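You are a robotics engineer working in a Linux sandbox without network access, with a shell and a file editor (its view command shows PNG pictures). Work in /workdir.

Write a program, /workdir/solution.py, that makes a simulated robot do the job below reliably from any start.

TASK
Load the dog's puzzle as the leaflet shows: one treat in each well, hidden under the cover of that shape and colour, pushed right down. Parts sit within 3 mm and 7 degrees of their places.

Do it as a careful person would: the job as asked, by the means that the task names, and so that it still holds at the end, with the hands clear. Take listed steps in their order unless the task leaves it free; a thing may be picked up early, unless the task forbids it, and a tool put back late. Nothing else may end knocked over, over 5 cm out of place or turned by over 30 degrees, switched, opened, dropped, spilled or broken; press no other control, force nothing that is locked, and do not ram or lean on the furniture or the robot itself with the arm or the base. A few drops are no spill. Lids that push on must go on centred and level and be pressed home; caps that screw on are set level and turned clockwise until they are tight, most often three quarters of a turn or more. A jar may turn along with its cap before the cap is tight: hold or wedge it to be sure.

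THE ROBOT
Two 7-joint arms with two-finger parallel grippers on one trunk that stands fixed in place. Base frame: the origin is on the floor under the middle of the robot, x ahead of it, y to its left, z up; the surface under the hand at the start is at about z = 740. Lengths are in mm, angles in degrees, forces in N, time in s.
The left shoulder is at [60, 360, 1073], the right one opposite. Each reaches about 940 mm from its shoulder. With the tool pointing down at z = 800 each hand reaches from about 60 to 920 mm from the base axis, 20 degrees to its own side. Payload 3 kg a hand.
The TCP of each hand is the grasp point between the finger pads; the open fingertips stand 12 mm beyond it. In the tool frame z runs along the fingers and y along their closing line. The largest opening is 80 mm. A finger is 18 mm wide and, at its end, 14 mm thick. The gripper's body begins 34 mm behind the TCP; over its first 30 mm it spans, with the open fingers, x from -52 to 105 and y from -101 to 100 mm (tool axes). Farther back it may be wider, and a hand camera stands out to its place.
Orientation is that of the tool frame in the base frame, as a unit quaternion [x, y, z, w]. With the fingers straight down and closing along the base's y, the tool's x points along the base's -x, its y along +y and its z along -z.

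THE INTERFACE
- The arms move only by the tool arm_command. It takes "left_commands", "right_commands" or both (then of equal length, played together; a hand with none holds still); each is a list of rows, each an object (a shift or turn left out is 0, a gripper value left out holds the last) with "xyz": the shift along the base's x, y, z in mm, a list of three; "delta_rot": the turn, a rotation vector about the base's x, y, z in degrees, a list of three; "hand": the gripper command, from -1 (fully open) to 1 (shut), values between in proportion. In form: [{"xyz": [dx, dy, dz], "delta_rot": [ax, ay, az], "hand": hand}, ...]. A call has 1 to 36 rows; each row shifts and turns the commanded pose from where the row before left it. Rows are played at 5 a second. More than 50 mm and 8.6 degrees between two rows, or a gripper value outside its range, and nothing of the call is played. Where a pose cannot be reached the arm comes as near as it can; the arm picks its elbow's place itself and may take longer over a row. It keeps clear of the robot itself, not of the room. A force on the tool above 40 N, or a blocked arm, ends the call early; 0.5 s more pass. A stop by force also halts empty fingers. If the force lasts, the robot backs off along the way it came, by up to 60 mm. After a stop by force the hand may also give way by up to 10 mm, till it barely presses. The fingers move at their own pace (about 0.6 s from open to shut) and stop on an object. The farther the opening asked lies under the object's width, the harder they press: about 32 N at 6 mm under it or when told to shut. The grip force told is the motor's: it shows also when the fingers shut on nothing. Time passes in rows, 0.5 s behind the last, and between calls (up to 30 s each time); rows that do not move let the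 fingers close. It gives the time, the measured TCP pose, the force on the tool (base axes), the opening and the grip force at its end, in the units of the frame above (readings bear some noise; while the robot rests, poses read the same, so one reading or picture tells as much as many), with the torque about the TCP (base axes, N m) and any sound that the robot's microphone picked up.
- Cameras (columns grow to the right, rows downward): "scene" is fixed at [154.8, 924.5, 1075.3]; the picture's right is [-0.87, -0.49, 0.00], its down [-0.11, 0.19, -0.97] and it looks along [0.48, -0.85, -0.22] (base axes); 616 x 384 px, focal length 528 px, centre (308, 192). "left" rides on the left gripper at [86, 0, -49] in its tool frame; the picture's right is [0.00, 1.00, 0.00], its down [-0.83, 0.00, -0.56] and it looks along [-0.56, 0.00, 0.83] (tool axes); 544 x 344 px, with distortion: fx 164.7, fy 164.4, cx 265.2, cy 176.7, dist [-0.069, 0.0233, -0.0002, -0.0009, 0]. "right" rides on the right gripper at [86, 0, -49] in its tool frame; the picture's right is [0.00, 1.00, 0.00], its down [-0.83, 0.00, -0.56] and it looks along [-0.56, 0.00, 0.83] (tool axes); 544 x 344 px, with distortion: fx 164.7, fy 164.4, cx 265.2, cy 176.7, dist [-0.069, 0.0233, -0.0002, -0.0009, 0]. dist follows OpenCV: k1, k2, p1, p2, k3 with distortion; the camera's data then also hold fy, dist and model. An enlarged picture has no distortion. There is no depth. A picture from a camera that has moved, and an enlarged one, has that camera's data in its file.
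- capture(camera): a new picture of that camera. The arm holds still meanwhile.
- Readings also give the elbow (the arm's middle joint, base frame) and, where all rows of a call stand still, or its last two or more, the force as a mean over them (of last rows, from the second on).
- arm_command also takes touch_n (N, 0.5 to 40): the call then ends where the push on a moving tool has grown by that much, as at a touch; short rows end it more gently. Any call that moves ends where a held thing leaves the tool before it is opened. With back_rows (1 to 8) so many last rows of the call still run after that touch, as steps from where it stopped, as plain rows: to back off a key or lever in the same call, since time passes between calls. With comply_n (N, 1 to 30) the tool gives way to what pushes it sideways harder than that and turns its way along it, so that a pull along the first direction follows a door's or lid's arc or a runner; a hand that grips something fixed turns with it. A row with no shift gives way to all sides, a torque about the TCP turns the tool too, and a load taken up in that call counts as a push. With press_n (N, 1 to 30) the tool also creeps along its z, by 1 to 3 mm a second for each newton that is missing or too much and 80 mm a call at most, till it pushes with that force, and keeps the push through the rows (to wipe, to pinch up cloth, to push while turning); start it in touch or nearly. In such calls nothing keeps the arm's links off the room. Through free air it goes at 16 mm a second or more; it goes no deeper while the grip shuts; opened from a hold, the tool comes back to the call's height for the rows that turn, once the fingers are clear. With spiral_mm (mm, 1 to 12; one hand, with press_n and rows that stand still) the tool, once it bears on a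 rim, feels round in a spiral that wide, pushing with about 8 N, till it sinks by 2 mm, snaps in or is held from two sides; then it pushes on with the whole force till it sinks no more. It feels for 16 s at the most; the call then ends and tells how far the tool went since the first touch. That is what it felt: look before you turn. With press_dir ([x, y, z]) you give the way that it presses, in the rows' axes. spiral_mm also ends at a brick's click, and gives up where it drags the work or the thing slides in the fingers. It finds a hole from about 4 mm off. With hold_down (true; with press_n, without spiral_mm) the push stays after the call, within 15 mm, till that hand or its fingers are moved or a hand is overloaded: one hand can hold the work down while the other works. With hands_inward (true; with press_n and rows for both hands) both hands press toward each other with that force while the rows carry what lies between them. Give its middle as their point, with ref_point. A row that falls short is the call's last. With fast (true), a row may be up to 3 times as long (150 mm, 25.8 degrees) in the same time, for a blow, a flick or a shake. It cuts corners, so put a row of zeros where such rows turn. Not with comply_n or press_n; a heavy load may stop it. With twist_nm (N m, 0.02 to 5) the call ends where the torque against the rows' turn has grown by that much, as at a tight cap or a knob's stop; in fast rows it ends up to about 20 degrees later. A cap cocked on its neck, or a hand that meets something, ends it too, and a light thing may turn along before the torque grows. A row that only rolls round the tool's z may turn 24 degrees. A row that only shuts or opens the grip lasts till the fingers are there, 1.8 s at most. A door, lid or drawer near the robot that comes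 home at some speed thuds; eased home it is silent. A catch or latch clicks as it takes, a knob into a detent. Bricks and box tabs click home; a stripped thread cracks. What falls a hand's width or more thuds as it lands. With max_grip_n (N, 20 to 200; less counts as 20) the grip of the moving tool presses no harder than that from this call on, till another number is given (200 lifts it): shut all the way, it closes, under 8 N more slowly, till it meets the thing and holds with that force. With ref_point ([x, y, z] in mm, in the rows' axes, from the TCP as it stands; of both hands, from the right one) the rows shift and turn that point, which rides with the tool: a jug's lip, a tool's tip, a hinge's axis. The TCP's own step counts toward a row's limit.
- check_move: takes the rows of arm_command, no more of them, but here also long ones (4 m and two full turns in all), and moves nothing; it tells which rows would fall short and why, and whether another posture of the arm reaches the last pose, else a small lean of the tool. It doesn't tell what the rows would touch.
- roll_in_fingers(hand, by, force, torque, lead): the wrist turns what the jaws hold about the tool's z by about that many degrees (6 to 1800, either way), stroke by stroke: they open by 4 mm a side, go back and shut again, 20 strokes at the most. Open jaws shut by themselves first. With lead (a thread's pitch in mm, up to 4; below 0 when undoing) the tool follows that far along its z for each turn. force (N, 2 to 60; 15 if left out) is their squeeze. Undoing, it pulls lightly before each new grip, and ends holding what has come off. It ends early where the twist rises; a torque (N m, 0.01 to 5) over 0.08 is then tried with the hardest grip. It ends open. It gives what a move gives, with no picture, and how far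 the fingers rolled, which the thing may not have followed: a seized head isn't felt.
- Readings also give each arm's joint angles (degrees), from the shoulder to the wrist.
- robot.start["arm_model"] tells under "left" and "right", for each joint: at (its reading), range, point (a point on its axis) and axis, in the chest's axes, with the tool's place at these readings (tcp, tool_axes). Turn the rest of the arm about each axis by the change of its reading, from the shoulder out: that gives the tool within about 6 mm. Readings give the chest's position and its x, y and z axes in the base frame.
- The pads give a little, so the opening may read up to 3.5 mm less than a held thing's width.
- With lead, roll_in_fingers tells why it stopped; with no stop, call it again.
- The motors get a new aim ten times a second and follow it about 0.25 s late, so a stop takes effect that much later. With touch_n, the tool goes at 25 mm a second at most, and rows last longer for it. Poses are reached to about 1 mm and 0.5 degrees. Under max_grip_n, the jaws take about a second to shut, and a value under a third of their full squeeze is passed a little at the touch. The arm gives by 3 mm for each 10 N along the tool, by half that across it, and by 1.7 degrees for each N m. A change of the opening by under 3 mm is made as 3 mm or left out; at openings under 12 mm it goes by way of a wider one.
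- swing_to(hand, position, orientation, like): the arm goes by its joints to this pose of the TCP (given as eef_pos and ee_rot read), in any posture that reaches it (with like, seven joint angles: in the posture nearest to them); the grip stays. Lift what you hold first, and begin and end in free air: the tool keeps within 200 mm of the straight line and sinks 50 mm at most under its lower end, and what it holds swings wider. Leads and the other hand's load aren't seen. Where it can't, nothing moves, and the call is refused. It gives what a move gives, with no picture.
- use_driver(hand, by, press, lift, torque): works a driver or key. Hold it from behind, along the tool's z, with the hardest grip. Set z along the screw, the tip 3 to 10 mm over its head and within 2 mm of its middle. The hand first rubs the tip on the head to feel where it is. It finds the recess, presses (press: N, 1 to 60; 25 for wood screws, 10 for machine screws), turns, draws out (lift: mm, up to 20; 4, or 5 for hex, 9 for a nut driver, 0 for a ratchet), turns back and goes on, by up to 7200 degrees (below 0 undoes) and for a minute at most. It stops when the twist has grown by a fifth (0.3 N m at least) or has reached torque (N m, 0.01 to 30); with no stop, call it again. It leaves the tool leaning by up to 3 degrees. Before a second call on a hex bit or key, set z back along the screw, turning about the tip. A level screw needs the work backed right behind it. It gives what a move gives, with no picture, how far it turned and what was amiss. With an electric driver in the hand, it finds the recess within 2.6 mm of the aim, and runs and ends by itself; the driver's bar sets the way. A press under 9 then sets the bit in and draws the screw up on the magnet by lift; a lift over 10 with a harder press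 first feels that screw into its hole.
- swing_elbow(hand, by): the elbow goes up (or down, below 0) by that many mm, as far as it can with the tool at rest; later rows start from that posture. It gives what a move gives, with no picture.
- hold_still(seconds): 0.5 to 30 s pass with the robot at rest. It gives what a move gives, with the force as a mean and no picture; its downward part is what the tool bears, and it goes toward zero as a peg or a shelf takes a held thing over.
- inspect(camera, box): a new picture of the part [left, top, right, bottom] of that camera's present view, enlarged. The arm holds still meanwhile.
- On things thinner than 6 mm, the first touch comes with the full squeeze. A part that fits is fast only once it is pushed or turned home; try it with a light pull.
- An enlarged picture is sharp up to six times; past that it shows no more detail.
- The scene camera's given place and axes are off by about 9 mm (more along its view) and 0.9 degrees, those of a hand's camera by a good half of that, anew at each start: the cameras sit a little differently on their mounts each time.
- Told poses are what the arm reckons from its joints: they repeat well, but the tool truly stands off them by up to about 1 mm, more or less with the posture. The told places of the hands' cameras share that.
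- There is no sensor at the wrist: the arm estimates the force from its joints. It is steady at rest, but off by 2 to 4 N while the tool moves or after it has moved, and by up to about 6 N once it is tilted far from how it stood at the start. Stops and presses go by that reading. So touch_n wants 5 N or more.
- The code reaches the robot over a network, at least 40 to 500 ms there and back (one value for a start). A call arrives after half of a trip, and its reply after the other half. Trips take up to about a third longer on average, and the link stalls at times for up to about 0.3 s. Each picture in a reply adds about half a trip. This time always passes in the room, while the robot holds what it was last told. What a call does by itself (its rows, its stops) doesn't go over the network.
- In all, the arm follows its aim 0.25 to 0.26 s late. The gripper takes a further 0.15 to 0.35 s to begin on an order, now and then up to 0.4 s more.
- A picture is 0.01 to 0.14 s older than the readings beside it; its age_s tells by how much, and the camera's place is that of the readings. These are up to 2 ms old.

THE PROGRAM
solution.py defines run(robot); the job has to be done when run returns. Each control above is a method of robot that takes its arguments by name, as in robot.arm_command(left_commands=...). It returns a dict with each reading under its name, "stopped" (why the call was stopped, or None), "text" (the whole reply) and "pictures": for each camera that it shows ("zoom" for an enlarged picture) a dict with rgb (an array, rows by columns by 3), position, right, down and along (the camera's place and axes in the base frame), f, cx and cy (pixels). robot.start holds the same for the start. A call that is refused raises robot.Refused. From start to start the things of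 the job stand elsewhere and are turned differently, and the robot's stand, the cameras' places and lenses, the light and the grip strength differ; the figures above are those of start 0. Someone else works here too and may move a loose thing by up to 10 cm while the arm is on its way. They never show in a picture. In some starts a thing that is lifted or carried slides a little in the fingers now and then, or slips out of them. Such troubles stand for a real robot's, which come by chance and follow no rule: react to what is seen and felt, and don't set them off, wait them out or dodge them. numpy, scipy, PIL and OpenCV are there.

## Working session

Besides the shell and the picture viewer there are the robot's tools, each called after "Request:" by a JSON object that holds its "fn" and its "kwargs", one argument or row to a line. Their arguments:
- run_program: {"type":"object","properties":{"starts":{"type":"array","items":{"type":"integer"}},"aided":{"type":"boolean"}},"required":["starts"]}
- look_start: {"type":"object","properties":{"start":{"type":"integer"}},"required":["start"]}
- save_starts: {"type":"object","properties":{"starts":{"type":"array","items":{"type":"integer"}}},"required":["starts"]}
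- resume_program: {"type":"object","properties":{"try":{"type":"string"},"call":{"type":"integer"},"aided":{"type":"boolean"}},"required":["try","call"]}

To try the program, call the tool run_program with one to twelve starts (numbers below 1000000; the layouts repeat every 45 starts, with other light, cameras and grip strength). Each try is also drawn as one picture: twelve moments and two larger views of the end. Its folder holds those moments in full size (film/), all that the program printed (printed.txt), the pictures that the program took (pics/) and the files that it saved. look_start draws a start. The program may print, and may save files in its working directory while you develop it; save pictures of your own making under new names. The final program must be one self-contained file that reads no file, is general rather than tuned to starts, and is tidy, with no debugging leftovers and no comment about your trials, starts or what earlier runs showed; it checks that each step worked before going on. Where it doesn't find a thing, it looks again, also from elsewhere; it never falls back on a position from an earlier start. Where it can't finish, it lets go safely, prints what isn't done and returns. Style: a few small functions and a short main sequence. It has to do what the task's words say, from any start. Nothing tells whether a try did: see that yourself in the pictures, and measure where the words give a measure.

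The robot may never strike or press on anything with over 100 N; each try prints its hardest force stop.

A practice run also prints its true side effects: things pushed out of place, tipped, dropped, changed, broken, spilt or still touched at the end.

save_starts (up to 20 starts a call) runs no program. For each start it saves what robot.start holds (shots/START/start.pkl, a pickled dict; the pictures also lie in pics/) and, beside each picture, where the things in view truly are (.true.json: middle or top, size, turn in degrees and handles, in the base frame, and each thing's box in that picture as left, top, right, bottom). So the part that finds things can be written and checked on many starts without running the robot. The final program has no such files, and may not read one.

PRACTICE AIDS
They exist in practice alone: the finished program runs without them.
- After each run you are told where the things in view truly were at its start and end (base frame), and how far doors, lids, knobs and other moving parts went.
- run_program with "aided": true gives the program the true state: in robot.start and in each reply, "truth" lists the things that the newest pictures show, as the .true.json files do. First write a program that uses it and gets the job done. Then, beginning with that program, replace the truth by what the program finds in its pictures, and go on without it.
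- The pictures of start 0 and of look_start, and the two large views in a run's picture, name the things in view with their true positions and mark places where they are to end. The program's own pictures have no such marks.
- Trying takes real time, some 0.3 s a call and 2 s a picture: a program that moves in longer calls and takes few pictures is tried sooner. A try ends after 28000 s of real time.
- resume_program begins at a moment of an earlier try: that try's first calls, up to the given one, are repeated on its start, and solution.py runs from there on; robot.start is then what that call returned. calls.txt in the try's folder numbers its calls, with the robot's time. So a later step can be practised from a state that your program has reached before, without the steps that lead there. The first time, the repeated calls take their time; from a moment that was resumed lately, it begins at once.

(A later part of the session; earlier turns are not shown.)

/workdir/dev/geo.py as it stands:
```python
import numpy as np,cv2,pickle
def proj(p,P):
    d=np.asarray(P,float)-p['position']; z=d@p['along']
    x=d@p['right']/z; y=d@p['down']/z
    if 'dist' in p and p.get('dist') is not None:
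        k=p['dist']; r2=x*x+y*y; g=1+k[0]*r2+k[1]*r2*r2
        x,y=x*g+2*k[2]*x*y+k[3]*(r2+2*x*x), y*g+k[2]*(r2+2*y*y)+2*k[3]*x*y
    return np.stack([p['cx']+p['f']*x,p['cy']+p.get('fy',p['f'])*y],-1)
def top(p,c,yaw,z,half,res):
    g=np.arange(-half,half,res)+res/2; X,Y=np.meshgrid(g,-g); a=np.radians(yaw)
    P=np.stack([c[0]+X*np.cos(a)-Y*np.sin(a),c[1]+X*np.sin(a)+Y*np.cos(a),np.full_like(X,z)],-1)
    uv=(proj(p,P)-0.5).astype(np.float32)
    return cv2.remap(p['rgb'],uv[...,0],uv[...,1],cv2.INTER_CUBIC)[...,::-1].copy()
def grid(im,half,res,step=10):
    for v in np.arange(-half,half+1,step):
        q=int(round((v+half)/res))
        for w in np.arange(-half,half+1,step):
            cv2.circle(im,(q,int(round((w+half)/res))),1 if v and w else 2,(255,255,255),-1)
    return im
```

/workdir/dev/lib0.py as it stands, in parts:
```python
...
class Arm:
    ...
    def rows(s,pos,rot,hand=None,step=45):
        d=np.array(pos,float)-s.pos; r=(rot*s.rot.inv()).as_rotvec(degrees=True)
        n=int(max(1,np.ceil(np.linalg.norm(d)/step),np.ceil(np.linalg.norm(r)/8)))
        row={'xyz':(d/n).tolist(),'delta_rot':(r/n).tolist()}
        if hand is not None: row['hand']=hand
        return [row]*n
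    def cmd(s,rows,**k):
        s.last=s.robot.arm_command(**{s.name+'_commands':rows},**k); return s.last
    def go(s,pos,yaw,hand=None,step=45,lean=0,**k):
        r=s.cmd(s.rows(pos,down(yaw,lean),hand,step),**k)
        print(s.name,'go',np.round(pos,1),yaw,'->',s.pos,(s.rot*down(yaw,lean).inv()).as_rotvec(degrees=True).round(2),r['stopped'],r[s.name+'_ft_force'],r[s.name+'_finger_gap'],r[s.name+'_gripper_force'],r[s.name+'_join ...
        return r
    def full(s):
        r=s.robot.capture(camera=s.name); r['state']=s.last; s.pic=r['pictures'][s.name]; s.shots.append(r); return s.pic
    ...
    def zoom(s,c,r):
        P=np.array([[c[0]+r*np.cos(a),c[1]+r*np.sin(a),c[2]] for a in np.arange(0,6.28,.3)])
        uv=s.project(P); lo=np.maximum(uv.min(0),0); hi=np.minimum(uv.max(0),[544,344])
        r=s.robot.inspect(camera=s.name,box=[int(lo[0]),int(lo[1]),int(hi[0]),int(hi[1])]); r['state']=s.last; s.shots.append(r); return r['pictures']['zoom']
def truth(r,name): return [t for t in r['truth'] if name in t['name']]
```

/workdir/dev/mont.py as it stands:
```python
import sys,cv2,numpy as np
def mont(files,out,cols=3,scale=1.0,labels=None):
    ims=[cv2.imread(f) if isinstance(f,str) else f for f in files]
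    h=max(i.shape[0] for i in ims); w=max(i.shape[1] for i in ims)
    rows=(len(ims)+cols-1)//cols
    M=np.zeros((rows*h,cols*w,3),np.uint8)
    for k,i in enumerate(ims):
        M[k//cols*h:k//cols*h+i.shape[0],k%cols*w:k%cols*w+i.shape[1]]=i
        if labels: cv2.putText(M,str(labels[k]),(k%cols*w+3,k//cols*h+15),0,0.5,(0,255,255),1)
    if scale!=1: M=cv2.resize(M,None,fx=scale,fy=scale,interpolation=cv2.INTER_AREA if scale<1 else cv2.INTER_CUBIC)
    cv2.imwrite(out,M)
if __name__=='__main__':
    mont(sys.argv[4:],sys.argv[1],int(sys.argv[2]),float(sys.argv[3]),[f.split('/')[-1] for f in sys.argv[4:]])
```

View /workdir/dev/m.png

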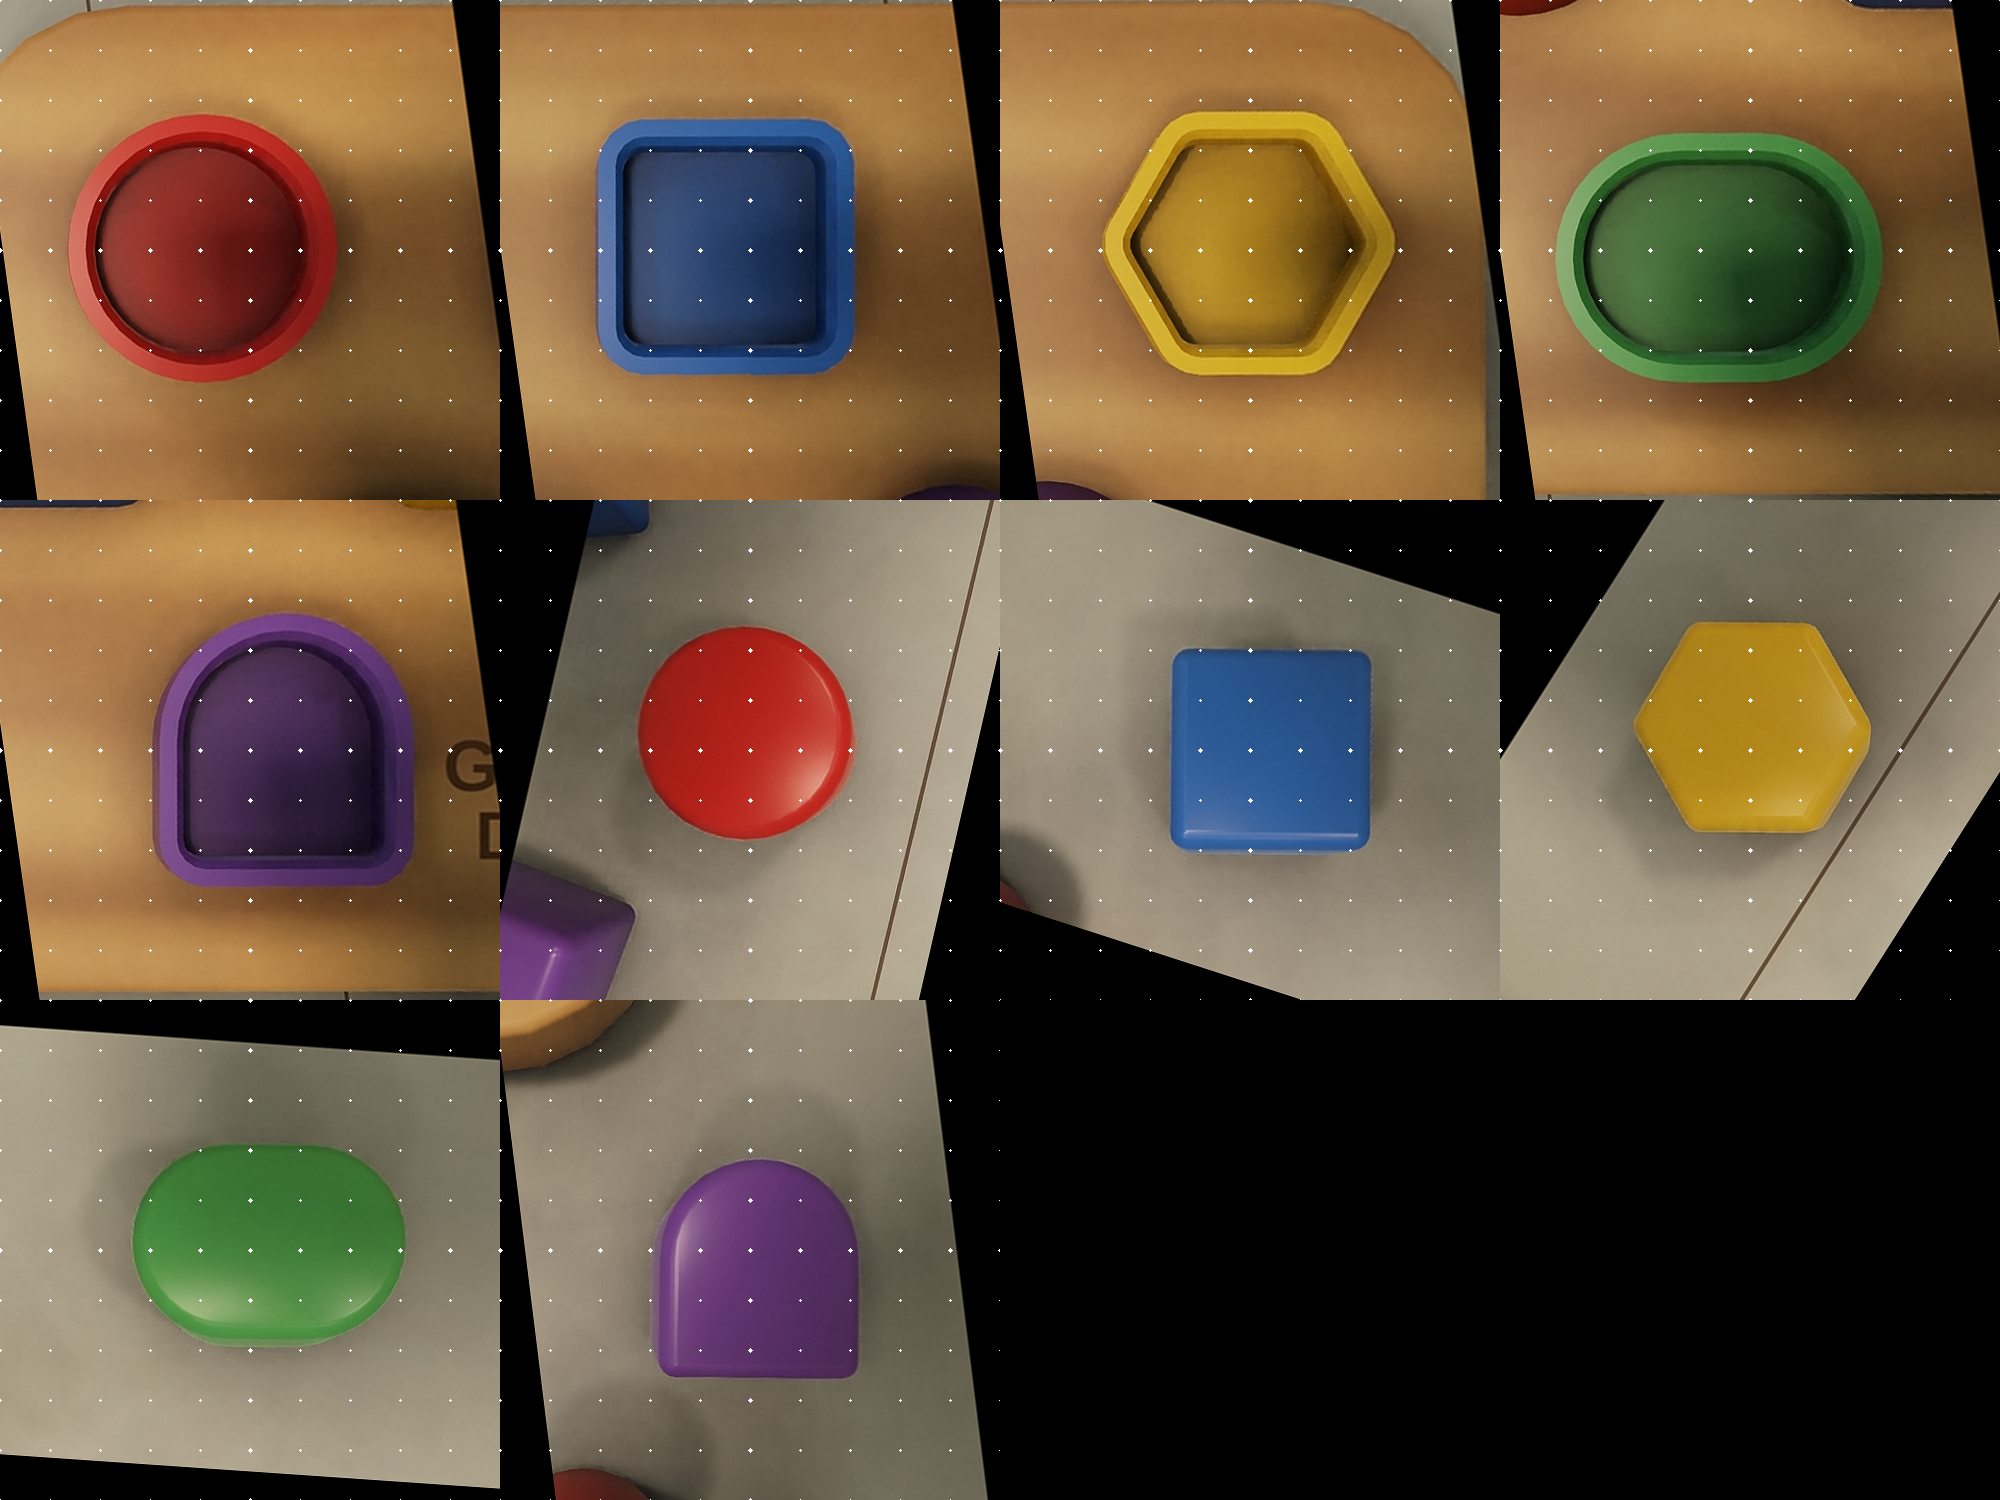

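```bash
cd /workdir; cat > dev/layouts.py <<'E'
import json,numpy as np
def layout(s):
    T={};tr={}
    for c in ['scene','left','right']:
        for t in json.load(open(f'/workdir/shots/{s}/pics/000_{c}.true.json'))['things']:
            if t['name']=='dog treat': tr[tuple(t['centre'])]=t
            else: T[t['name'].split()[0] if 'cover' in t['name'] else t['name']]=t
    return T,list(tr.values())
W={'red':(-95,42),'blue':(0,42),'yellow':(95,42),'green':(-52,-42),'purple':(52,-42)}
def R2(a): a=np.radians(a); return np.array([[np.cos(a),-np.sin(a)],[np.sin(a),np.cos(a)]])
E
python3 - <<'E'
import sys; sys.path.insert(0,'dev')
from layouts import *
SL=np.array([60,360]);SR=np.array([60,-360]);n=np.linalg.norm
for s in range(40):
    T,tr=layout(s); b=T['puzzle board']; o=f'{s:2d} tr{max(n(np.array(t["centre"][:2])-SL) for t in tr):.0f} '
    for k,w in W.items():
        p=np.array(b['centre'][:2])+R2(b['yaw'])@w; c=np.array(T[k]['centre'][:2])
        l=max(n(p-SL),n(c-SL)); r=max(n(p-SR),n(c-SR))
        o+=f'|{k[0]} c{n(c-SL):.0f}/{n(c-SR):.0f} w{n(p-SL):.0f}/{n(p-SR):.0f}'+('  ' if min(l,r)<785 else '! ' if min(n(c-SL),n(c-SR))<785 else '!!')
    lf=T.get('puzzle leaflet')
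    C=np.array([T[k]['centre'][:2] for k in W]); D=n(C[:,None]-C,axis=2)+np.eye(5)*999
    print(o,f'{D.min():.0f}',lf and (int(lf['centre'][0]),int(lf['centre'][1]),int(lf['yaw'])))
E
```

```text
 0 tr724 |r c717/646 w664/809  |b c749/766 w569/761  |y c576/564 w474/723  |g c807/651 w626/859! |p c649/649 w523/816   76 None
 1 tr733 |r c951/792 w557/773!!|b c883/861 w649/841!!|y c689/633 w742/913  |g c787/592 w625/746  |p c751/717 w723/828   88 (1026, 91, -96)
 2 tr576 |r c822/613 w462/717  |b c782/728 w548/789  |y c604/607 w636/865  |g c604/470 w542/696  |p c726/638 w631/783   91 (882, 122, -91)
 3 tr632 |r c790/632 w467/635  |b c878/681 w556/690  |y c652/470 w647/753  |g c760/473 w542/592  |p c784/698 w635/663   82 (976, -9, -80)
 4 tr663 |r c848/713 w735/868! |b c893/848 w643/796!!|y c632/639 w552/730  |g c733/674 w677/892  |p c742/748 w574/821   81 None
 5 tr701 |r c779/533 w533/779  |b c815/750 w628/835! |y c747/692 w722/898  |g c593/456 w591/737  |p c833/842 w693/808!! 73 None
 6 tr725 |r c873/717 w429/666  |b c954/804 w518/721!!|y c761/692 w610/783  |g c701/521 w503/623  |p c827/782 w596/693   92 (1029, 211, -93)
 7 tr765 |r c813/630 w650/696  |b c769/677 w569/621  |y c604/459 w493/552  |g c733/449 w573/715  |p c704/536 w480/643   92 (907, 92, -96)
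 8 tr600 |r c814/570 w787/799! |b c927/733 w700/720  |y c722/564 w615/646  |g c649/460 w718/813  |p c789/655 w620/734   95 None
 9 tr681 |r c799/742 w424/793! |b c859/901 w519/841!!|y c644/733 w614/896  |g c722/684 w476/742  |p c750/840 w578/803   80 None
10 tr578 |r c880/606 w657/614  |b c807/675 w579/541  |y c761/598 w507/475  |g c718/419 w578/637  |p c809/770 w488/568   78 None
11 tr752 |r c938/869 w771/930!!|b c803/805 w694/839!!|y c658/585 w621/749  |g c746/602 w691/916  |p c737/711 w602/821   90 None
12 tr621 |r c839/649 w689/819! |b c815/739 w609/735  |y c699/593 w535/653  |g c679/470 w611/822  |p c753/671 w520/736   75 (934, 117, -85)
13 tr567 |r c791/620 w600/829! |b c826/765 w625/762  |y c419/511 w663/702  |g c513/456 w529/741  |p c662/554 w569/665   102 None
14 tr643 |r c819/657 w445/666  |b c902/834 w498/757!!|y c610/556 w562/849  |g c549/432 w539/689  |p c729/661 w596/792   106 (876, 208, -88)
15 tr522 |r c623/553 w649/901  |b c753/728 w674/841  |y c472/510 w710/788  |g c637/436 w578/810  |p c690/656 w616/743   79 (885, 114, -91)
16 tr767 |r c764/735 w694/953  |b c931/835 w704/886!!|y c642/555 w727/825  |g c879/730 w613/864! |p c632/632 w634/789   84 None
17 tr725 |r c778/710 w693/753  |b c922/799 w612/673!!|y c683/583 w536/596  |g c698/475 w616/764  |p c865/810 w523/684!! 86 None
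18 tr624 |r c999/779 w564/617  |b c890/748 w614/710  |y c683/485 w674/803  |g c898/636 w658/646  |p c823/634 w712/750   89 None
19 tr627 |r c817/585 w662/852! |b c891/728 w699/800! |y c563/489 w746/756  |g c777/452 w601/759  |p c736/568 w652/701   84 (914, 142, -94)
20 tr637 |r c903/785 w700/955!!|b c814/757 w727/902! |y c435/561 w764/857  |g c569/497 w631/862  |p c700/619 w670/803   95 None
21 tr751 |r c804/738 w567/748  |b c842/856 w578/836!!|y c587/609 w604/926  |g c742/636 w653/823  |p c771/783 w671/917   81 None
22 tr724 |r c871/660 w544/656  |b c825/727 w626/730  |y c705/551 w712/809  |g c827/462 w627/640  |p c935/655 w713/730   85 None
23 tr698 |r c839/726 w542/641  |b c842/847 w482/695!!|y c728/662 w435/758  |g c722/539 w581/735  |p c763/763 w529/794   91 (1026, 95, -89)
24 tr670 |r c772/724 w629/878  |b c846/712 w640/805! |y c561/473 w664/738  |g c750/570 w549/793  |p c692/656 w571/711   86 None
25 tr534 |r c848/668 w643/747  |b c865/808 w566/666!!|y c587/453 w494/588  |g c690/408 w563/756  |p c744/649 w474/675   112 (899, 195, -85)
26 tr547 |r c831/683 w424/724  |b c818/760 w512/792! |y c539/563 w601/865  |g c747/601 w503/698  |p c648/652 w593/781   96 (907, 277, -78)
27 tr613 |r c937/703 w668/620  |b c817/639 w602/535  |y c719/464 w545/455  |g c802/431 w580/623  |p c746/539 w505/540   75 None
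28 tr613 |r c799/658 w622/895! |b c796/730 w656/842! |y c417/560 w701/797  |g c552/484 w558/802  |p c716/662 w607/743   86 None
29 tr690 |r c758/671 w361/669  |b c682/861 w455/701  |y c532/512 w549/744  |g c712/519 w423/604  |p c755/761 w522/650   107 (929, 163, -83)
30 tr586 |r c766/714 w431/746  |b c890/962 w521/813!!|y c597/647 w612/885  |g c655/560 w506/718  |p c696/739 w600/800   100 None
31 tr620 |r c796/796 w566/762!!|b c906/874 w479/693!!|y c768/663 w397/631  |g c713/567 w498/790  |p c638/702 w398/725   98 None
32 tr604 |r c781/590 w430/583  |b c818/752 w392/667  |y c656/582 w376/754  |g c572/534 w489/664  |p c748/838 w464/752   89 None
33 tr653 |r c757/571 w583/867  |b c799/699 w609/804! |y c502/509 w648/747  |g c616/409 w512/777  |p c676/625 w553/706   124 (931, 131, -96)
34 tr599 |r c868/739 w640/848! |b c901/882 w589/753!!|y c605/466 w550/659  |g c668/536 w547/812  |p c748/665 w490/710   85 (930, 291, -87)
35 tr540 |r c902/748 w698/635  |b c878/669 w604/589  |y c701/421 w511/556  |g c866/550 w649/687  |p c805/548 w545/649   71 (944, 61, -86)
36 tr595 |r c838/691 w552/686  |b c789/702 w608/780  |y c621/524 w672/873  |g c711/459 w646/717  |p c744/619 w706/821   67 None
37 tr558 |r c876/663 w445/660  |b c960/755 w530/727  |y c611/471 w617/799  |g c642/329 w527/632  |p c826/687 w614/714   82 (932, 149, -95)
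38 tr746 |r c1056/837 w490/684!!|b c841/782 w583/736  |y c781/715 w676/796  |g c846/597 w556/638  |p c815/675 w654/705   72 (1004, 91, -82)
39 tr731 |r c888/616 w728/747  |b c940/733 w662/656  |y c739/571 w603/566  |g c676/448 w641/734  |p c840/655 w565/639   95 None
```

```bash
cd /workdir; cat > dev/fit0.py <<'E'
import sys; sys.path.insert(0,'dev')
import numpy as np,cv2,pickle
from scipy.optimize import least_squares
from scipy.spatial.transform import Rotation as Rot
from scipy.ndimage import map_coordinates, gaussian_filter1d
from geo import proj
from mont import mont
def core(k):
    if k=='red': return np.zeros((1,2)),21.5
    if k=='blue': return np.array([[1,1],[-1,1],[-1,-1],[1,-1]])*17.,3
    if k=='yellow': a=np.radians(np.arange(6)*60); return np.c_[np.cos(a),np.sin(a)]*19/np.cos(np.pi/6),2
    if k=='green': return np.array([[8.,0],[-8,0]]),19.5
    a=np.radians(np.arange(0,181,5)); return np.r_[np.c_[17*np.cos(a),2+17*np.sin(a)],[[-17,-19],[17,-19]]],3
def outline(k,g):
    c,r=core(k); a=np.radians(np.arange(0,360,5)+2.5); n=np.c_[np.cos(a),np.sin(a)]
    return c[np.argmax(n@c.T,1)],n,r
HUE={'red':2,'blue':215,'yellow':47,'green':120,'purple':278}
def score(rgb,k):
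    l=np.log(rgb.astype(np.float32)+8); u=l[...,0]-l[...,1]; v=l[...,2]-l[...,1]
    return {'red':u,'blue':v-u,'yellow':-v-u,'green':-u,'purple':v}[k]
def edges(p,pts,k,w,N=90):
    uv=proj(p,pts); h=cv2.convexHull(uv.astype(np.float32),returnPoints=False)[:,0]
    a,b=h,np.roll(h,-1); d=uv[b]-uv[a]; L=np.linalg.norm(d,axis=1); cum=np.r_[0,np.cumsum(L)]
    s=(np.arange(N)+.5)/N*cum[-1]; i=np.searchsorted(cum,s)-1; t=(s-cum[i])/L[i]
    q=uv[a[i]]+t[:,None]*d[i]; n=np.c_[d[i,1],-d[i,0]]/L[i,None]
    if np.mean(np.sum(n*(q-q.mean(0)),1))<0: n=-n
    o=np.arange(-w,w+.1,.5); S=q[:,None]+o[None,:,None]*n[:,None]-.5
    sc=p.setdefault('sc',{}); 
    if k not in sc: sc[k]=score(p['rgb'],k)
    pr=map_coordinates(sc[k],[S[...,1],S[...,0]],order=1,cval=np.nan)
    g=-gaussian_filter1d(pr,2,axis=1,order=1); ok=~np.isnan(g).any(1); g=np.nan_to_num(g)
    j=np.clip(g.argmax(1),1,len(o)-2); r=np.arange(N); den=g[r,j-1]-2*g[r,j]+g[r,j+1]
    off=o[j]+.25*(g[r,j-1]-g[r,j+1])/np.minimum(den,-1e-9); ok&=(g[r,j]>.03)&(abs(off)<w-.6)
    return a[i][ok],b[i][ok],t[ok],(q+off[:,None]*n)[ok],n[ok]
def corr(p,x):
    R=np.array([p['right'],p['down'],p['along']]); q=dict(p); p.setdefault('sc',{}); q['sc']=p['sc']
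    q['position']=p['position']+R.T@x[:3]; q['right'],q['down'],q['along']=Rot.from_rotvec(x[3:6],degrees=True).as_matrix()@R
    return q
K=list(HUE)
def model(k,x,i):
    c,n,r=outline(k,0); w=x[6+i*2:8+i*2]; g=x[16+i]; zb=x[21]; 
    top=c+n*(r+g); bot=c+n*(r+g+x[22])
    P=np.r_[np.c_[top+w,np.full(len(c),779.)],np.c_[bot+w,np.full(len(c),zb)]]
    return Rot.from_euler('z',x[23],degrees=True).apply(P)+[554,74,0]
if __name__=='__main__':
    L,R=pickle.load(open('runs/006_start3/shots.pkl','rb'))
    Z=[r['pictures']['zoom'] for r in L if 'zoom' in r['pictures']]
    x=np.r_[np.zeros(6),-100,40,-5,40,90,41,-56,-41,47,-40,np.full(5,5.5),770,0,-8,np.zeros(6*len(Z))]
    cam=lambda x,j: corr(corr(Z[j],x[:6]),x[24+6*j:30+6*j])
    for w in [16,8,4,3]:
        obs=[(j,i,edges(cam(x,j),model(k,x,i),k,w)) for j in range(len(Z)) for i,k in enumerate(K)]
        obs=[o for o in obs if len(o[2][0])>15]
        def res(x):
            C=[cam(x,j) for j in range(len(Z))]; M=[model(k,x,i) for i,k in enumerate(K)]
            out=[]
            for j,i,(a,b,t,q,n) in obs:
                u=proj(C[j],M[i][a])*(1-t[:,None])+proj(C[j],M[i][b])*t[:,None]
                out.append(np.sum((u-q)*n,1))
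            return np.concatenate(out+[x[:3]/5,x[3:6]/.5,(x[24:].reshape(-1,6)/[.5,.5,.5,.1,.1,.1]).ravel()])
        s=least_squares(res,x,loss='soft_l1',f_scale=.7,max_nfev=15); x=s.x
        print(w,np.median(abs(s.fun)),x[:24].round(2))
    print(x[24:].reshape(-1,6).round(2))
    ims=[]
    for j in [0,1,4,6,7,8,9,10]:
        im=cv2.resize(Z[j]['rgb'][...,::-1],None,fx=1.25,fy=1.25)
        for i,k in enumerate(K):
            uv=proj(cam(x,j),model(k,x,i))*1.25-.5
            if abs(uv).max()<3000: cv2.polylines(im,[(cv2.convexHull(uv.astype(np.float32))*16).astype(np.int32)],True,(255,255,255),1,cv2.LINE_AA,4)
        ims.append(im)
    mont(ims[:6],'dev/m.png',3)
E
time python3 dev/fit0.py
```

```text
16 0.38131065888238513 [-1.8800e+00  4.5500e+00 -1.5000e+00  1.1000e-01 -5.0000e-02  8.0000e-02
 -9.6100e+01  3.9220e+01 -5.3000e-01  3.9800e+01  9.6240e+01  3.9640e+01
 -5.3010e+01 -4.2810e+01  5.2090e+01 -4.1920e+01  5.7700e+00  6.3600e+00
  6.0900e+00  6.1700e+00  6.5000e+00  7.6962e+02  5.7000e-01 -7.7500e+00]
8 0.27128789719711416 [-1.3100e+00  4.1200e+00 -1.9400e+00  9.0000e-02 -6.0000e-02  8.0000e-02
 -9.6360e+01  4.0020e+01 -1.0000e+00  4.0530e+01  9.5340e+01  4.0230e+01
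 -5.3440e+01 -4.2060e+01  5.1380e+01 -4.1140e+01  5.9200e+00  6.4100e+00
  6.2600e+00  6.1800e+00  6.5100e+00  7.7004e+02  6.4000e-01 -7.6900e+00]
4 0.21987437807404714 [-1.1600e+00  4.6500e+00 -2.3900e+00 -1.1000e-01 -3.0000e-02  1.2000e-01
 -9.6850e+01  4.0250e+01 -1.2700e+00  4.0450e+01  9.5290e+01  4.0510e+01
 -5.3750e+01 -4.2250e+01  5.1220e+01 -4.1350e+01  6.1900e+00  6.4700e+00
  6.7300e+00  6.3400e+00  6.6200e+00  7.7022e+02  6.1000e-01 -7.6900e+00]
3 0.2011380940445292 [-1.2700e+00  4.7200e+00 -2.4200e+00 -1.6000e-01 -5.0000e-02  1.1000e-01
 -9.6960e+01  4.0200e+01 -1.3300e+00  4.0330e+01  9.5250e+01  4.0470e+01
 -5.3760e+01 -4.2350e+01  5.1190e+01 -4.1420e+01  6.2600e+00  6.4600e+00
  6.7600e+00  6.3500e+00  6.6200e+00  7.7021e+02  6.0000e-01 -7.7000e+00]
[[ 0.07 -0.01 -0.12  0.02  0.01 -0.02]
 [-0.2   0.12 -0.19 -0.03  0.05  0.04]
 [ 0.04  0.16 -0.43 -0.01  0.02 -0.02]
 [-0.02 -0.25  0.17  0.15  0.    0.03]
 [-0.02 -0.75  0.02 -0.05 -0.05 -0.03]
 [ 0.03  0.33  0.19 -0.04  0.02  0.05]
 [ 0.27 -0.55  0.15 -0.03 -0.01 -0.03]
 [ 0.45 -0.04  0.28  0.02 -0.03  0.04]
 [ 0.08  1.35  0.24  0.07  0.03 -0.13]
 [-0.27 -0.27 -0.16 -0.05 -0.05 -0.02]
 [-0.5   0.46 -0.28  0.04 -0.01  0.06]]
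real	0m8.686s
user	0m12.515s
sys	0m0.316s
```

View /workdir/dev/m.png

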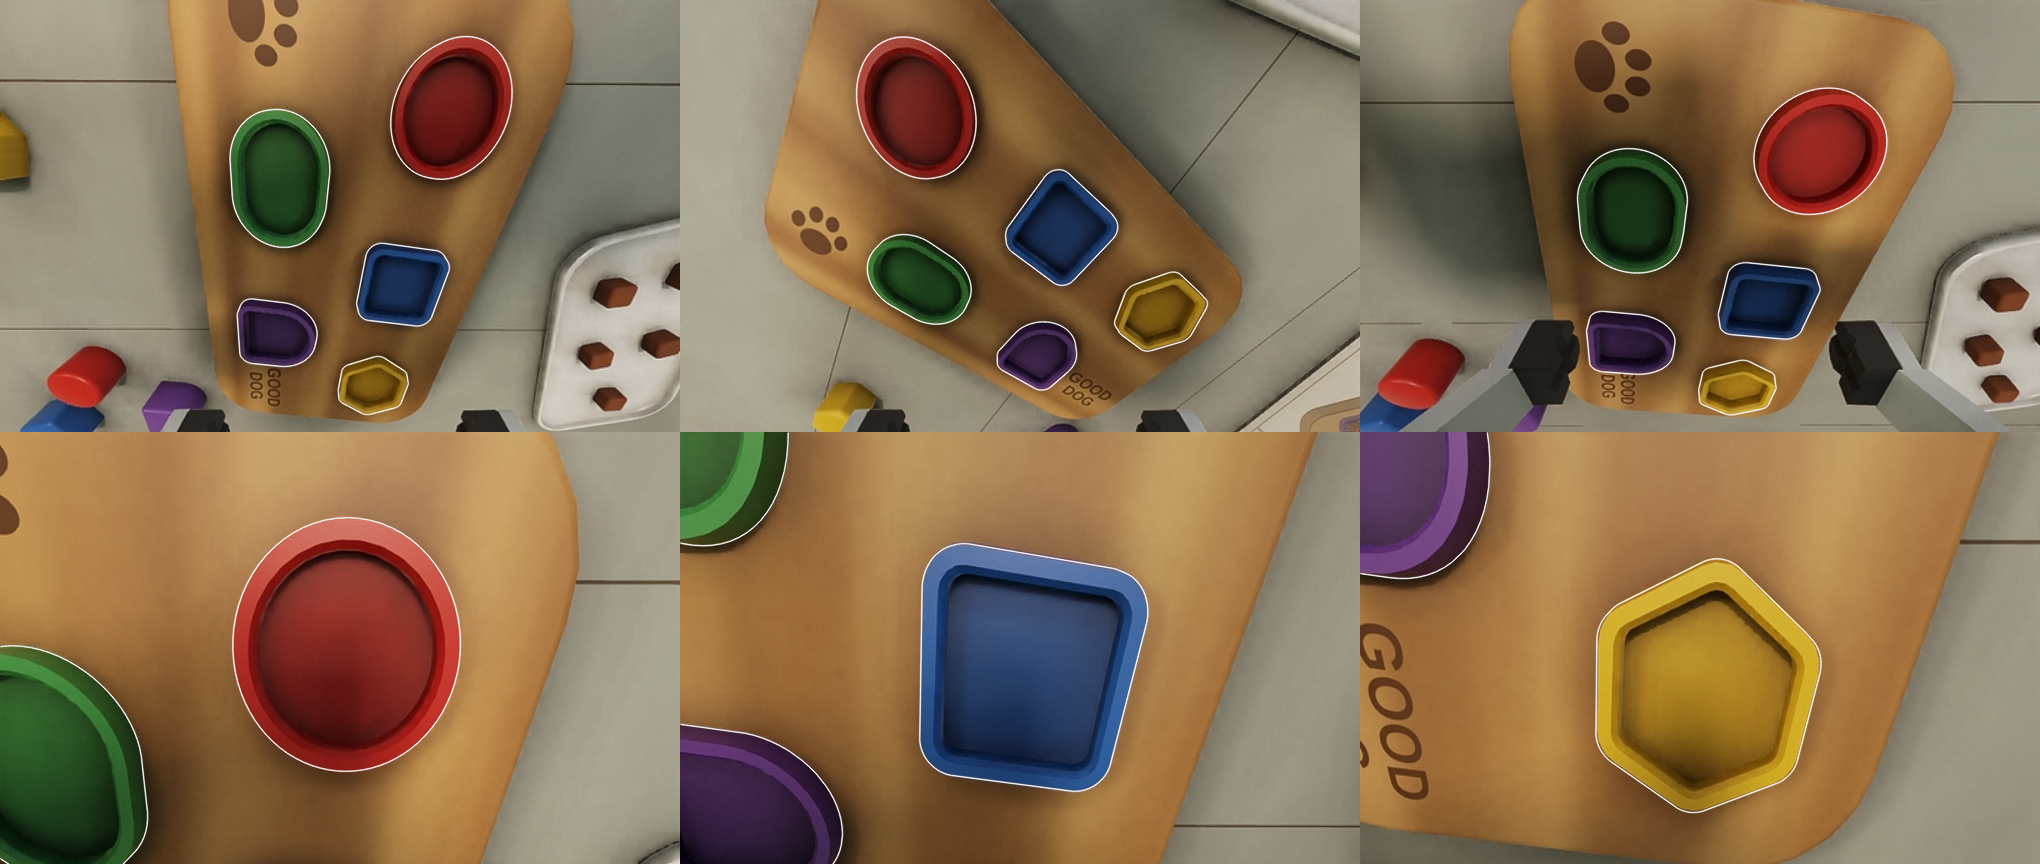

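```bash
cd /workdir; python3 - <<'E'
s=open('dev/lib0.py').read()
s=s.replace("def truth(","""def scene_zoom(robot,c,r):
    p=robot.start['pictures']['scene']; d=np.array(c)-p['position']; z=d@p['along']
    u=p['cx']+p['f']*(d@p['right'])/z; v=p['cy']+p['f']*(d@p['down'])/z; h=r*p['f']/z
    return robot.inspect(camera='scene',box=[int(max(0,u-h)),int(max(0,v-h)),int(min(616,u+h)),int(min(384,v+h))])
def truth(""")
open('dev/lib0.py','w').write(s)
E
cat dev/lib0.py > solution.py; cat >> solution.py <<'E'
WELLS={'red':(-95.5,41),'blue':(0,41),'yellow':(95.5,41),'green':(-52.5,-41),'purple':(52.5,-41)}
def run(robot):
    L=Arm(robot,'left'); R=Arm(robot,'right'); S=[]
    b=truth(robot.start,'puzzle board')[0]; c=np.array(b['centre']); a=np.radians(-7.7)
    M=np.array([[np.cos(a),-np.sin(a)],[np.sin(a),np.cos(a)]])
    R.go([450,-450,1000],0)
    cam=robot.start['pictures']['scene']['position']; P=np.array([560,200,900.])
    ray=P+[0,0,60]-cam; ray/=np.linalg.norm(ray); z=np.array([0,0,-1.]); z-=ray*(z@ray); z/=np.linalg.norm(z); s=np.cross(z,ray)
    for x,y,hand in [(-ray,-s,-1),(-ray,-s,0),(-s,ray,0),(s,-ray,0)][:3]:
        rot=Rot.from_matrix(np.c_[x,y,z])
        L.cmd(L.rows(P,rot,hand)+[{}]*3); print(L.last['text'])
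        r=scene_zoom(robot,P-z*80,150); r['state']=L.last; S.append(r)
    t=truth(robot.start,'dog treat')[1]; p=np.array(t['centre']); yaw=(t['yaw']+45)%90-45
    L.go([*p[:2],850],yaw,hand=0); L.go([*p[:2],768],yaw,step=20)
    r=L.cmd([{'hand':1}],max_grip_n=20); print(r['text']); L.full(); L.zoom([*p[:2],755],25); scene_zoom(robot,p,50)
    L.go([*p[:2],850],yaw); L.zoom([*p[:2],835],25) if L.full() else 0
    w=c[:2]+M@WELLS['red']
    L.go([*w,830],-7.7);  L.full(); L.zoom([*w,790],45)
    L.go([*w,800],-7.7,step=20); L.full(); L.zoom([*w,780],40)
    L.go([*w,785],-7.7,step=2,touch_n=5); print(L.last['text']); L.full(); L.zoom([*w,780],40); scene_zoom(robot,[*w,780],50)
    r=L.cmd([{'hand':0.3}]); print(r['text']); L.zoom([*w,780],40)
    L.go([*w,850],-7.7,step=20); L.full(); L.zoom([*w,780],40); print(truth(L.shots[-1],'treat'),w)
    t=truth(robot.start,'red round')[0]; p=np.array(t['centre'])
    L.go([450,450,1000],0)
    R.go([*p[:2],850],0,hand=-.5); R.go([*p[:2],770],0,step=20)
    r=R.cmd([{'hand':1}],max_grip_n=40); print(r['text']); R.full(); R.zoom([*p[:2],760],40); scene_zoom(robot,p,60)
    R.go([*p[:2],860],0); R.go([*w,860],0); R.full(); R.zoom([*w,810],60)
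    R.go([*w,822],0,step=20); R.full(); R.zoom([*w,790],45)
    R.go([*w,790],0,step=2,touch_n=6); print(R.last['text']); R.full(); R.zoom([*w,790],45); print(truth(R.shots[-1],'red round'))
    for f in [10,20,30]:
        r=R.cmd([{}]*6,press_n=f); print(r['text']); R.zoom([*w,790],45); print(truth(R.shots[-1],'red round'))
    r=R.cmd([{'hand':-.4}]); R.go([*w,860],0); R.full(); R.zoom([*w,790],45); print(truth(R.shots[-1],'red round'))
    pickle.dump((L.shots,R.shots,S),open('shots.pkl','wb'))
E
```

```text
(no output)
```

Request:
{"fn": "run_program", "kwargs": {
  "starts": [3],
  "aided": true
}}

```text
start 3: the program ran to its end; ended at 54 s after 58 calls; force stops 1, the hardest at 44 N; side effects: none; picture: runs/007_start3/film.png
truly, at the start (base frame, mm): puzzle board middle [554.0, 74.0, 759.0], turned -8.0 degrees; dog treat middle [560.0, 334.0, 753.0], turned -85.0 degrees; red round cover middle [658.0, -156.0, 759.0], turned -167.0 degrees; dog treat middle [574.0, 284.0, 753.0], turned -81.0 degrees; blue square cover middle [725.0, -213.0, 759.0], turned -72.0 degrees; dog treat middle [623.0, 351.0, 753.0], turned -68.0 degrees; yellow hexagonal cover middle [476.0, -142.0, 759.0], turned -148.0 degrees; dog treat middle [636.0, 301.0, 753.0], turned -73.0 degrees; green oval cover middle [519.0, -246.0, 759.0], turned -86.0 degrees; dog treat middle [692.0, 343.0, 753.0], turned -85.0 degrees; purple arched cover middle [703.0, -88.0, 759.0], turned -7.0 degrees; treat plate middle [630.0, 326.0, 746.0], turned -75.0 degrees; feeder cover middle [670.0, -405.0, 754.0], turned -90.0 degrees; puzzle leaflet middle [976.0, -9.0, 873.0], turned -80.0 degrees; ant moat middle [815.0, -395.0, 753.0], turned -90.0 degrees
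truly, at the end (base frame, mm): puzzle board middle [554.0, 74.0, 759.0], turned -8.0 degrees; dog treat middle [560.0, 334.0, 753.0], turned -85.0 degrees; red round cover middle [466.0, 127.0, 789.0], turned -167.0 degrees; dog treat middle [465.0, 128.0, 779.0], turned -98.0 degrees; blue square cover middle [725.0, -213.0, 759.0], turned -72.0 degrees; dog treat middle [623.0, 351.0, 753.0], turned -68.0 degrees; yellow hexagonal cover middle [476.0, -142.0, 759.0], turned -148.0 degrees; dog treat middle [636.0, 301.0, 753.0], turned -73.0 degrees; green oval cover middle [519.0, -246.0, 759.0], turned -86.0 degrees; dog treat middle [692.0, 343.0, 753.0], turned -85.0 degrees; purple arched cover middle [703.0, -88.0, 759.0], turned -7.0 degrees; treat plate middle [630.0, 326.0, 746.0], turned -75.0 degrees
.1
left_eef_pos: [449.1, 449.7, 1000.2]
left_ee_rot: [0.002, 1.0, 0.004, -0.001]
left_ft_force: [-0.4, 0.5, -0.2]
left_mean force: [-0.54, 0.53, -0.21]
left_wrist_torque: [-0.03, -0.09, -0.05]
left_finger_gap: 28.5
left_gripper_force: 0.0
left_joint angles: [-0.2, -20.6, -12.8, 151.3, -6.6, 49.0, -8.1]
left_elbow: [23.9, 378.1, 1397.2]
right_eef_pos: [465.1, 127.5, 799.6]
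right_ee_rot: [0.0, 1.0, -0.001, 0.002]
right_ft_force: [-4.7, -12.8, 21.5]
right_mean force: [-4.73, -9.14, 19.22]
right_wrist_torque: [0.06, 0.23, 0.1]
right_finger_gap: 42.0
right_gripper_force: 31.5
right_joint angles: [41.7, 38.0, 8.8, 107.3, -9.7, 35.5, 56.6]
right_elbow: [245.0, -178.1, 1271.9]
right joints allow a turn about the tool's z of: [100.0, -290.0]
chest position: [-0.4, -0.3, 1073.1]
chest axes: [[1.0, 0.0, 0.0004], [0.0, 1.0, 0.0004], [-0.0004, -0.0004, 1.0]]
[{'name': 'red round cover', 'centre': [465.0, 127.0, 789.0], 'size': [43.0, 43.0, 38.0], 'yaw': -167.0, 'tilt': 0, 'foot_top_z': [770.0, 808.0]}]
clock: 50.8
left_eef_pos: [449.5, 450.1, 1000.0]
left_ee_rot: [0.002, 1.0, 0.004, -0.001]
left_ft_force: [-0.8, 1.3, -0.8]
left_mean force: [-0.53, 0.53, -0.21]
left_wrist_torque: [-0.08, -0.1, 0.01]
left_finger_gap: 28.5
left_gripper_force: 0.1
left_joint angles: [-0.2, -20.6, -12.8, 151.3, -6.6, 49.0, -8.1]
left_elbow: [23.9, 378.1, 1397.2]
right_eef_pos: [465.2, 127.3, 799.7]
right_ee_rot: [-0.001, 1.0, -0.001, 0.002]
right_ft_force: [-1.2, -2.8, 3.0]
right_mean force: [-7.0, -14.02, 28.63]
right_wrist_torque: [-0.06, 0.03, 0.02]
right_finger_gap: 42.0
right_gripper_force: 31.9
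right_joint angles: [41.7, 37.9, 8.8, 107.4, -9.7, 35.4, 56.4]
right_elbow: [245.1, -179.1, 1271.9]
right joints allow a turn about the tool's z of: [100.0, -290.0]
chest position: [-0.0, 0.0, 1073.1]
chest axes: [[1.0, 0.0, 0.0], [0.0, 1.0, 0.0], [0.0, 0.0, 1.0]]
stops so far: 1, the hardest at 44 N
stopped in row 6 (right hand): the force on the tool passed its limit at 44 N (the readings are from after the stop); the commanded pose is now the measured one
[{'name': 'red round cover', 'centre': [466.0, 127.0, 789.0], 'size': [43.0, 43.0, 38.0], 'yaw': -167.0, 'tilt': 0, 'foot_top_z': [770.0, 808.0]}]
right go [464.9 127.4 860. ] 0 -> [465.8 128.  860.2] [-0.11  0.11  0.11] None [0.1, -0.6, -1.0] 56.0 0.0 [40.7, 31.2, 10.1, 108.1, -7.9, 41.6, 55.3]
[{'name': 'red round cover', 'centre': [466.0, 127.0, 789.0], 'size': [43.0, 43.0, 38.0], 'yaw': -167.0, 'tilt': 0, 'foot_top_z': [770.0, 808.0]}]
```

```bash
cd /workdir; grep -v -E "chest|elbow|joint angles|joints allow" runs/007_start3/printed.txt | cut -c1-260 | awk 'NR>44' | grep -v -E "^(left|right)_(ee_rot|wrist)" | head -120; python3 dev/mont.py dev/m.png 3 1.0 $(ls runs/007_start3/pics/*zoom.png)
```

```text
right_finger_gap: 80.0
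right_gripper_force: 0.1
left go [574. 284. 850.] 9.0 -> [574.9 284.5 848.9] [0.11 0.01 0.06] None [-0.5, 1.0, -0.1] 40.1 0.1 [9.8, 17.3, -1.3, 133.4, 0.5, 29.4, 17.2]
left go [574. 284. 768.] 9.0 -> [574.2 284.1 768.3] [ 0.23  0.02 -0.05] None [0.4, 1.0, -0.8] 40.1 0.1 [9.5, 29.0, -0.9, 131.4, 0.9, 19.6, 16.8]
clock: 18.1
left_eef_pos: [574.0, 284.2, 768.1]
left_ft_force: [0.1, 0.8, -0.7]
left_mean force: [0.1, 0.8, -0.73]
left_finger_gap: 16.5
left_gripper_force: 17.7
right_eef_pos: [450.5, -449.6, 1000.1]
right_ft_force: [0.7, -0.9, 0.8]
right_mean force: [0.54, -1.04, 0.76]
right_finger_gap: 80.0
right_gripper_force: 0.0
left go [574. 284. 850.] 9.0 -> [573.7 283.7 850.1] [-0.11 -0.12 -0.05] None [0.7, 0.3, -1.8] 16.5 17.7 [9.6, 16.9, -1.1, 133.8, 1.0, 29.2, 16.7]
left go [464.9 127.4 830. ] -7.7 -> [464.  126.5 829.8] [0.   0.   0.02] None [-0.6, 1.6, -0.3] 16.5 17.9 [22.7, 13.9, 6.7, 143.7, -4.1, 22.5, 25.3]
left go [464.9 127.4 800. ] -7.7 -> [465.8 128.1 800.1] [-0.12 -0.11  0.02] None [-1.0, 0.2, -0.8] 16.5 17.7 [23.2, 18.9, 5.6, 142.8, -5.6, 18.3, 26.1]
left go [464.9 127.4 785. ] -7.7 -> [465.1 127.6 794. ] [-0.11  0.01  0.02] stopped in row 6 (left hand): the force on the tool changed by as much as was asked; the commanded pose now lies on the row's line, as far along as the tool got [0.5, 0.2, 0.8] 16.5 18
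clock: 24.5
left_eef_pos: [465.1, 127.6, 794.0]
left_ft_force: [0.5, 0.2, 0.8]
left_finger_gap: 16.5
left_gripper_force: 18.1
right_eef_pos: [450.5, -449.5, 1000.1]
right_ft_force: [1.6, -1.2, 0.1]
right_finger_gap: 80.0
right_gripper_force: 0.1
stopped in row 6 (left hand): the force on the tool changed by as much as was asked; the commanded pose now lies on the row's line, as far along as the tool got
clock: 25.7
left_eef_pos: [465.1, 127.6, 794.0]
left_ft_force: [0.7, -0.1, -0.2]
left_mean force: [0.74, 0.02, -0.04]
left_finger_gap: 28.5
left_gripper_force: 0.0
right_eef_pos: [450.5, -449.6, 1000.1]
right_ft_force: [1.5, -1.4, -0.1]
right_mean force: [1.49, -1.33, 0.01]
right_finger_gap: 80.0
right_gripper_force: 0.0
left go [464.9 127.4 850. ] -7.7 -> [465.1 127.4 850.3] [-0.11  0.01  0.02] None [-0.2, 1.0, -0.7] 28.5 0.1 [22.1, 10.7, 7.3, 143.9, -3.0, 25.4, 24.4]
[{'name': 'dog treat', 'centre': [560.0, 334.0, 753.0], 'size': [18.0, 18.0, 18.0], 'yaw': -85.0, 'tilt': 0, 'foot_top_z': [744.0, 762.0]}, {'name': 'dog treat', 'centre': [465.0, 128.0, 779.0], 'size': [18.0, 18.0, 18.0], 'yaw': -98.0, 'tilt': 0, 'foot_top_z'
left go [ 450  450 1000] 0 -> [449.4 450.4 999.8] [ 0.23  0.11 -0.23] None [1.3, 1.0, -0.9] 28.5 0.0 [-0.1, -20.6, -13.0, 151.3, -6.3, 49.0, -8.4]
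right go [ 658. -156.  850.] 0 -> [ 658.5 -157.2  850. ] [-0.    0.    0.11] None [0.4, -0.1, 0.2] 60.0 0.0 [13.6, 31.5, 5.3, 108.9, -4.3, 39.8, 21.4]
right go [ 658. -156.  770.] 0 -> [ 657.3 -156.2  769.7] [-0.    0.    0.11] None [1.7, -1.3, 0.4] 60.0 0.0 [14.5, 41.0, 4.3, 107.0, -5.3, 32.3, 22.2]
clock: 36.3
left_eef_pos: [449.4, 449.9, 999.9]
left_ft_force: [0.7, 0.3, -0.5]
left_mean force: [0.7, 0.29, -0.52]
left_finger_gap: 28.5
left_gripper_force: 0.1
right_eef_pos: [657.3, -156.2, 769.7]
right_ft_force: [1.8, -1.3, 0.4]
right_mean force: [1.82, -1.21, 0.31]
right_finger_gap: 41.8
right_gripper_force: 32.6
right go [ 658. -156.  860.] 0 -> [ 658.2 -155.7  859.9] [ 0.    0.   -0.46] None [1.1, 0.1, 0.3] 41.8 32.2 [13.9, 30.5, 5.2, 108.8, -4.0, 40.8, 21.9]
right go [464.9 127.4 860. ] 0 -> [465.4 127.1 860.2] [ 0.34 -0.11  0.34] None [-0.4, -1.1, 0.8] 41.8 32.1 [40.3, 31.0, 10.5, 108.6, -8.0, 40.8, 55.0]
right go [464.9 127.4 822. ] 0 -> [463.6 128.2 821.5] [-0.46  0.34 -0.23] None [1.6, -0.1, -0.7] 41.8 32.2 [41.4, 35.5, 9.5, 107.5, -9.0, 38.3, 56.4]
right go [464.9 127.4 790. ] 0 -> [464.6 127.5 805.7] [-0.46 -0.11 -0.23] stopped in row 10 (right hand): the force on the tool changed by as much as was asked; the commanded pose now lies on the row's line, as far along as the tool got [0.6, -1.1, -0.1] 41.8 
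clock: 45.4
left_eef_pos: [449.5, 450.0, 999.9]
left_ft_force: [-0.4, 1.1, -0.6]
left_finger_gap: 28.5
left_gripper_force: 0.1
right_eef_pos: [464.6, 127.5, 805.7]
right_ft_force: [0.6, -1.1, -0.1]
right_finger_gap: 41.8
right_gripper_force: 32.5
stopped in row 10 (right hand): the force on the tool changed by as much as was asked; the commanded pose now lies on the row's line, as far along as the tool got
[{'name': 'red round cover', 'centre': [465.0, 127.0, 795.0], 'size': [43.0, 43.0, 38.0], 'yaw': -168.0, 'tilt': 0, 'foot_top_z': [776.0, 814.0]}]
clock: 47.3
left_eef_pos: [449.3, 449.9, 1000.1]
left_ft_force: [-0.5, 0.5, -0.3]
left_mean force: [-0.47, 0.68, -0.34]
left_finger_gap: 28.5
left_gripper_force: 0.1
right_eef_pos: [464.8, 127.6, 799.7]
right_ft_force: [-3.9, -6.4, 11.3]
right_mean force: [-1.73, -4.51, 6.32]
right_finger_gap: 42.0
right_gripper_force: 32.3
[{'name': 'red round cover', 'centre': [465.0, 127.0, 789.0], 'size': [43.0, 43.0, 38.0], 'yaw': -167.0, 'tilt': 0, 'foot_top_z': [770.0, 808.0]}]
clock: 49.1
left_eef_pos: [449.1, 449.7, 1000.2]
left_ft_force: [-0.4, 0.5, -0.2]
left_mean force: [-0.54, 0.53, -0.21]
left_finger_gap: 28.5
left_gripper_force: 0.0
right_eef_pos: [465.1, 127.5, 799.6]
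right_ft_force: [-4.7, -12.8, 21.5]
right_mean force: [-4.73, -9.14, 19.22]
right_finger_gap: 42.0
right_gripper_force: 31.5
[{'name': 'red round cover', 'centre': [465.0, 127.0, 789.0], 'size': [43.0, 43.0, 38.0], 'yaw': -167.0, 'tilt': 0, 'foot_top_z': [770.0, 808.0]}]
clock: 50.8
left_eef_pos: [449.5, 450.1, 1000.0]
left_ft_force: [-0.8, 1.3, -0.8]
left_mean force: [-0.53, 0.53, -0.21]
left_finger_gap: 28.5
left_gripper_force: 0.1
right_eef_pos: [465.2, 127.3, 799.7]
right_ft_force: [-1.2, -2.8, 3.0]
right_mean force: [-7.0, -14.02, 28.63]
right_finger_gap: 42.0
right_gripper_force: 31.9
stops so far: 1, the hardest at 44 N
stopped in row 6 (right hand): the force on the tool passed its limit at 44 N (the readings are from after the stop); the commanded pose is now the measured one
[{'name': 'red round cover', 'centre': [466.0, 127.0, 789.0], 'size': [43.0, 43.0, 38.0], 'yaw': -167.0, 'tilt': 0, 'foot_top_z': [770.0, 808.0]}]
right go [464.9 127.4 860. ] 0 -> [465.8 128.  860.2] [-0.11  0.11  0.11] None [0.1, -0.6, -1.0] 56.0 0.0 [40.7, 31.2, 10.1, 108.1, -7.9, 41.6, 55.3]
[{'name': 'red round cover', 'centre': [466.0, 127.0, 789.0], 'size': [43.0, 43.0, 38.0], 'yaw': -167.0, 'tilt': 0, 'foot_top_z': [770.0, 808.0]}]
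```

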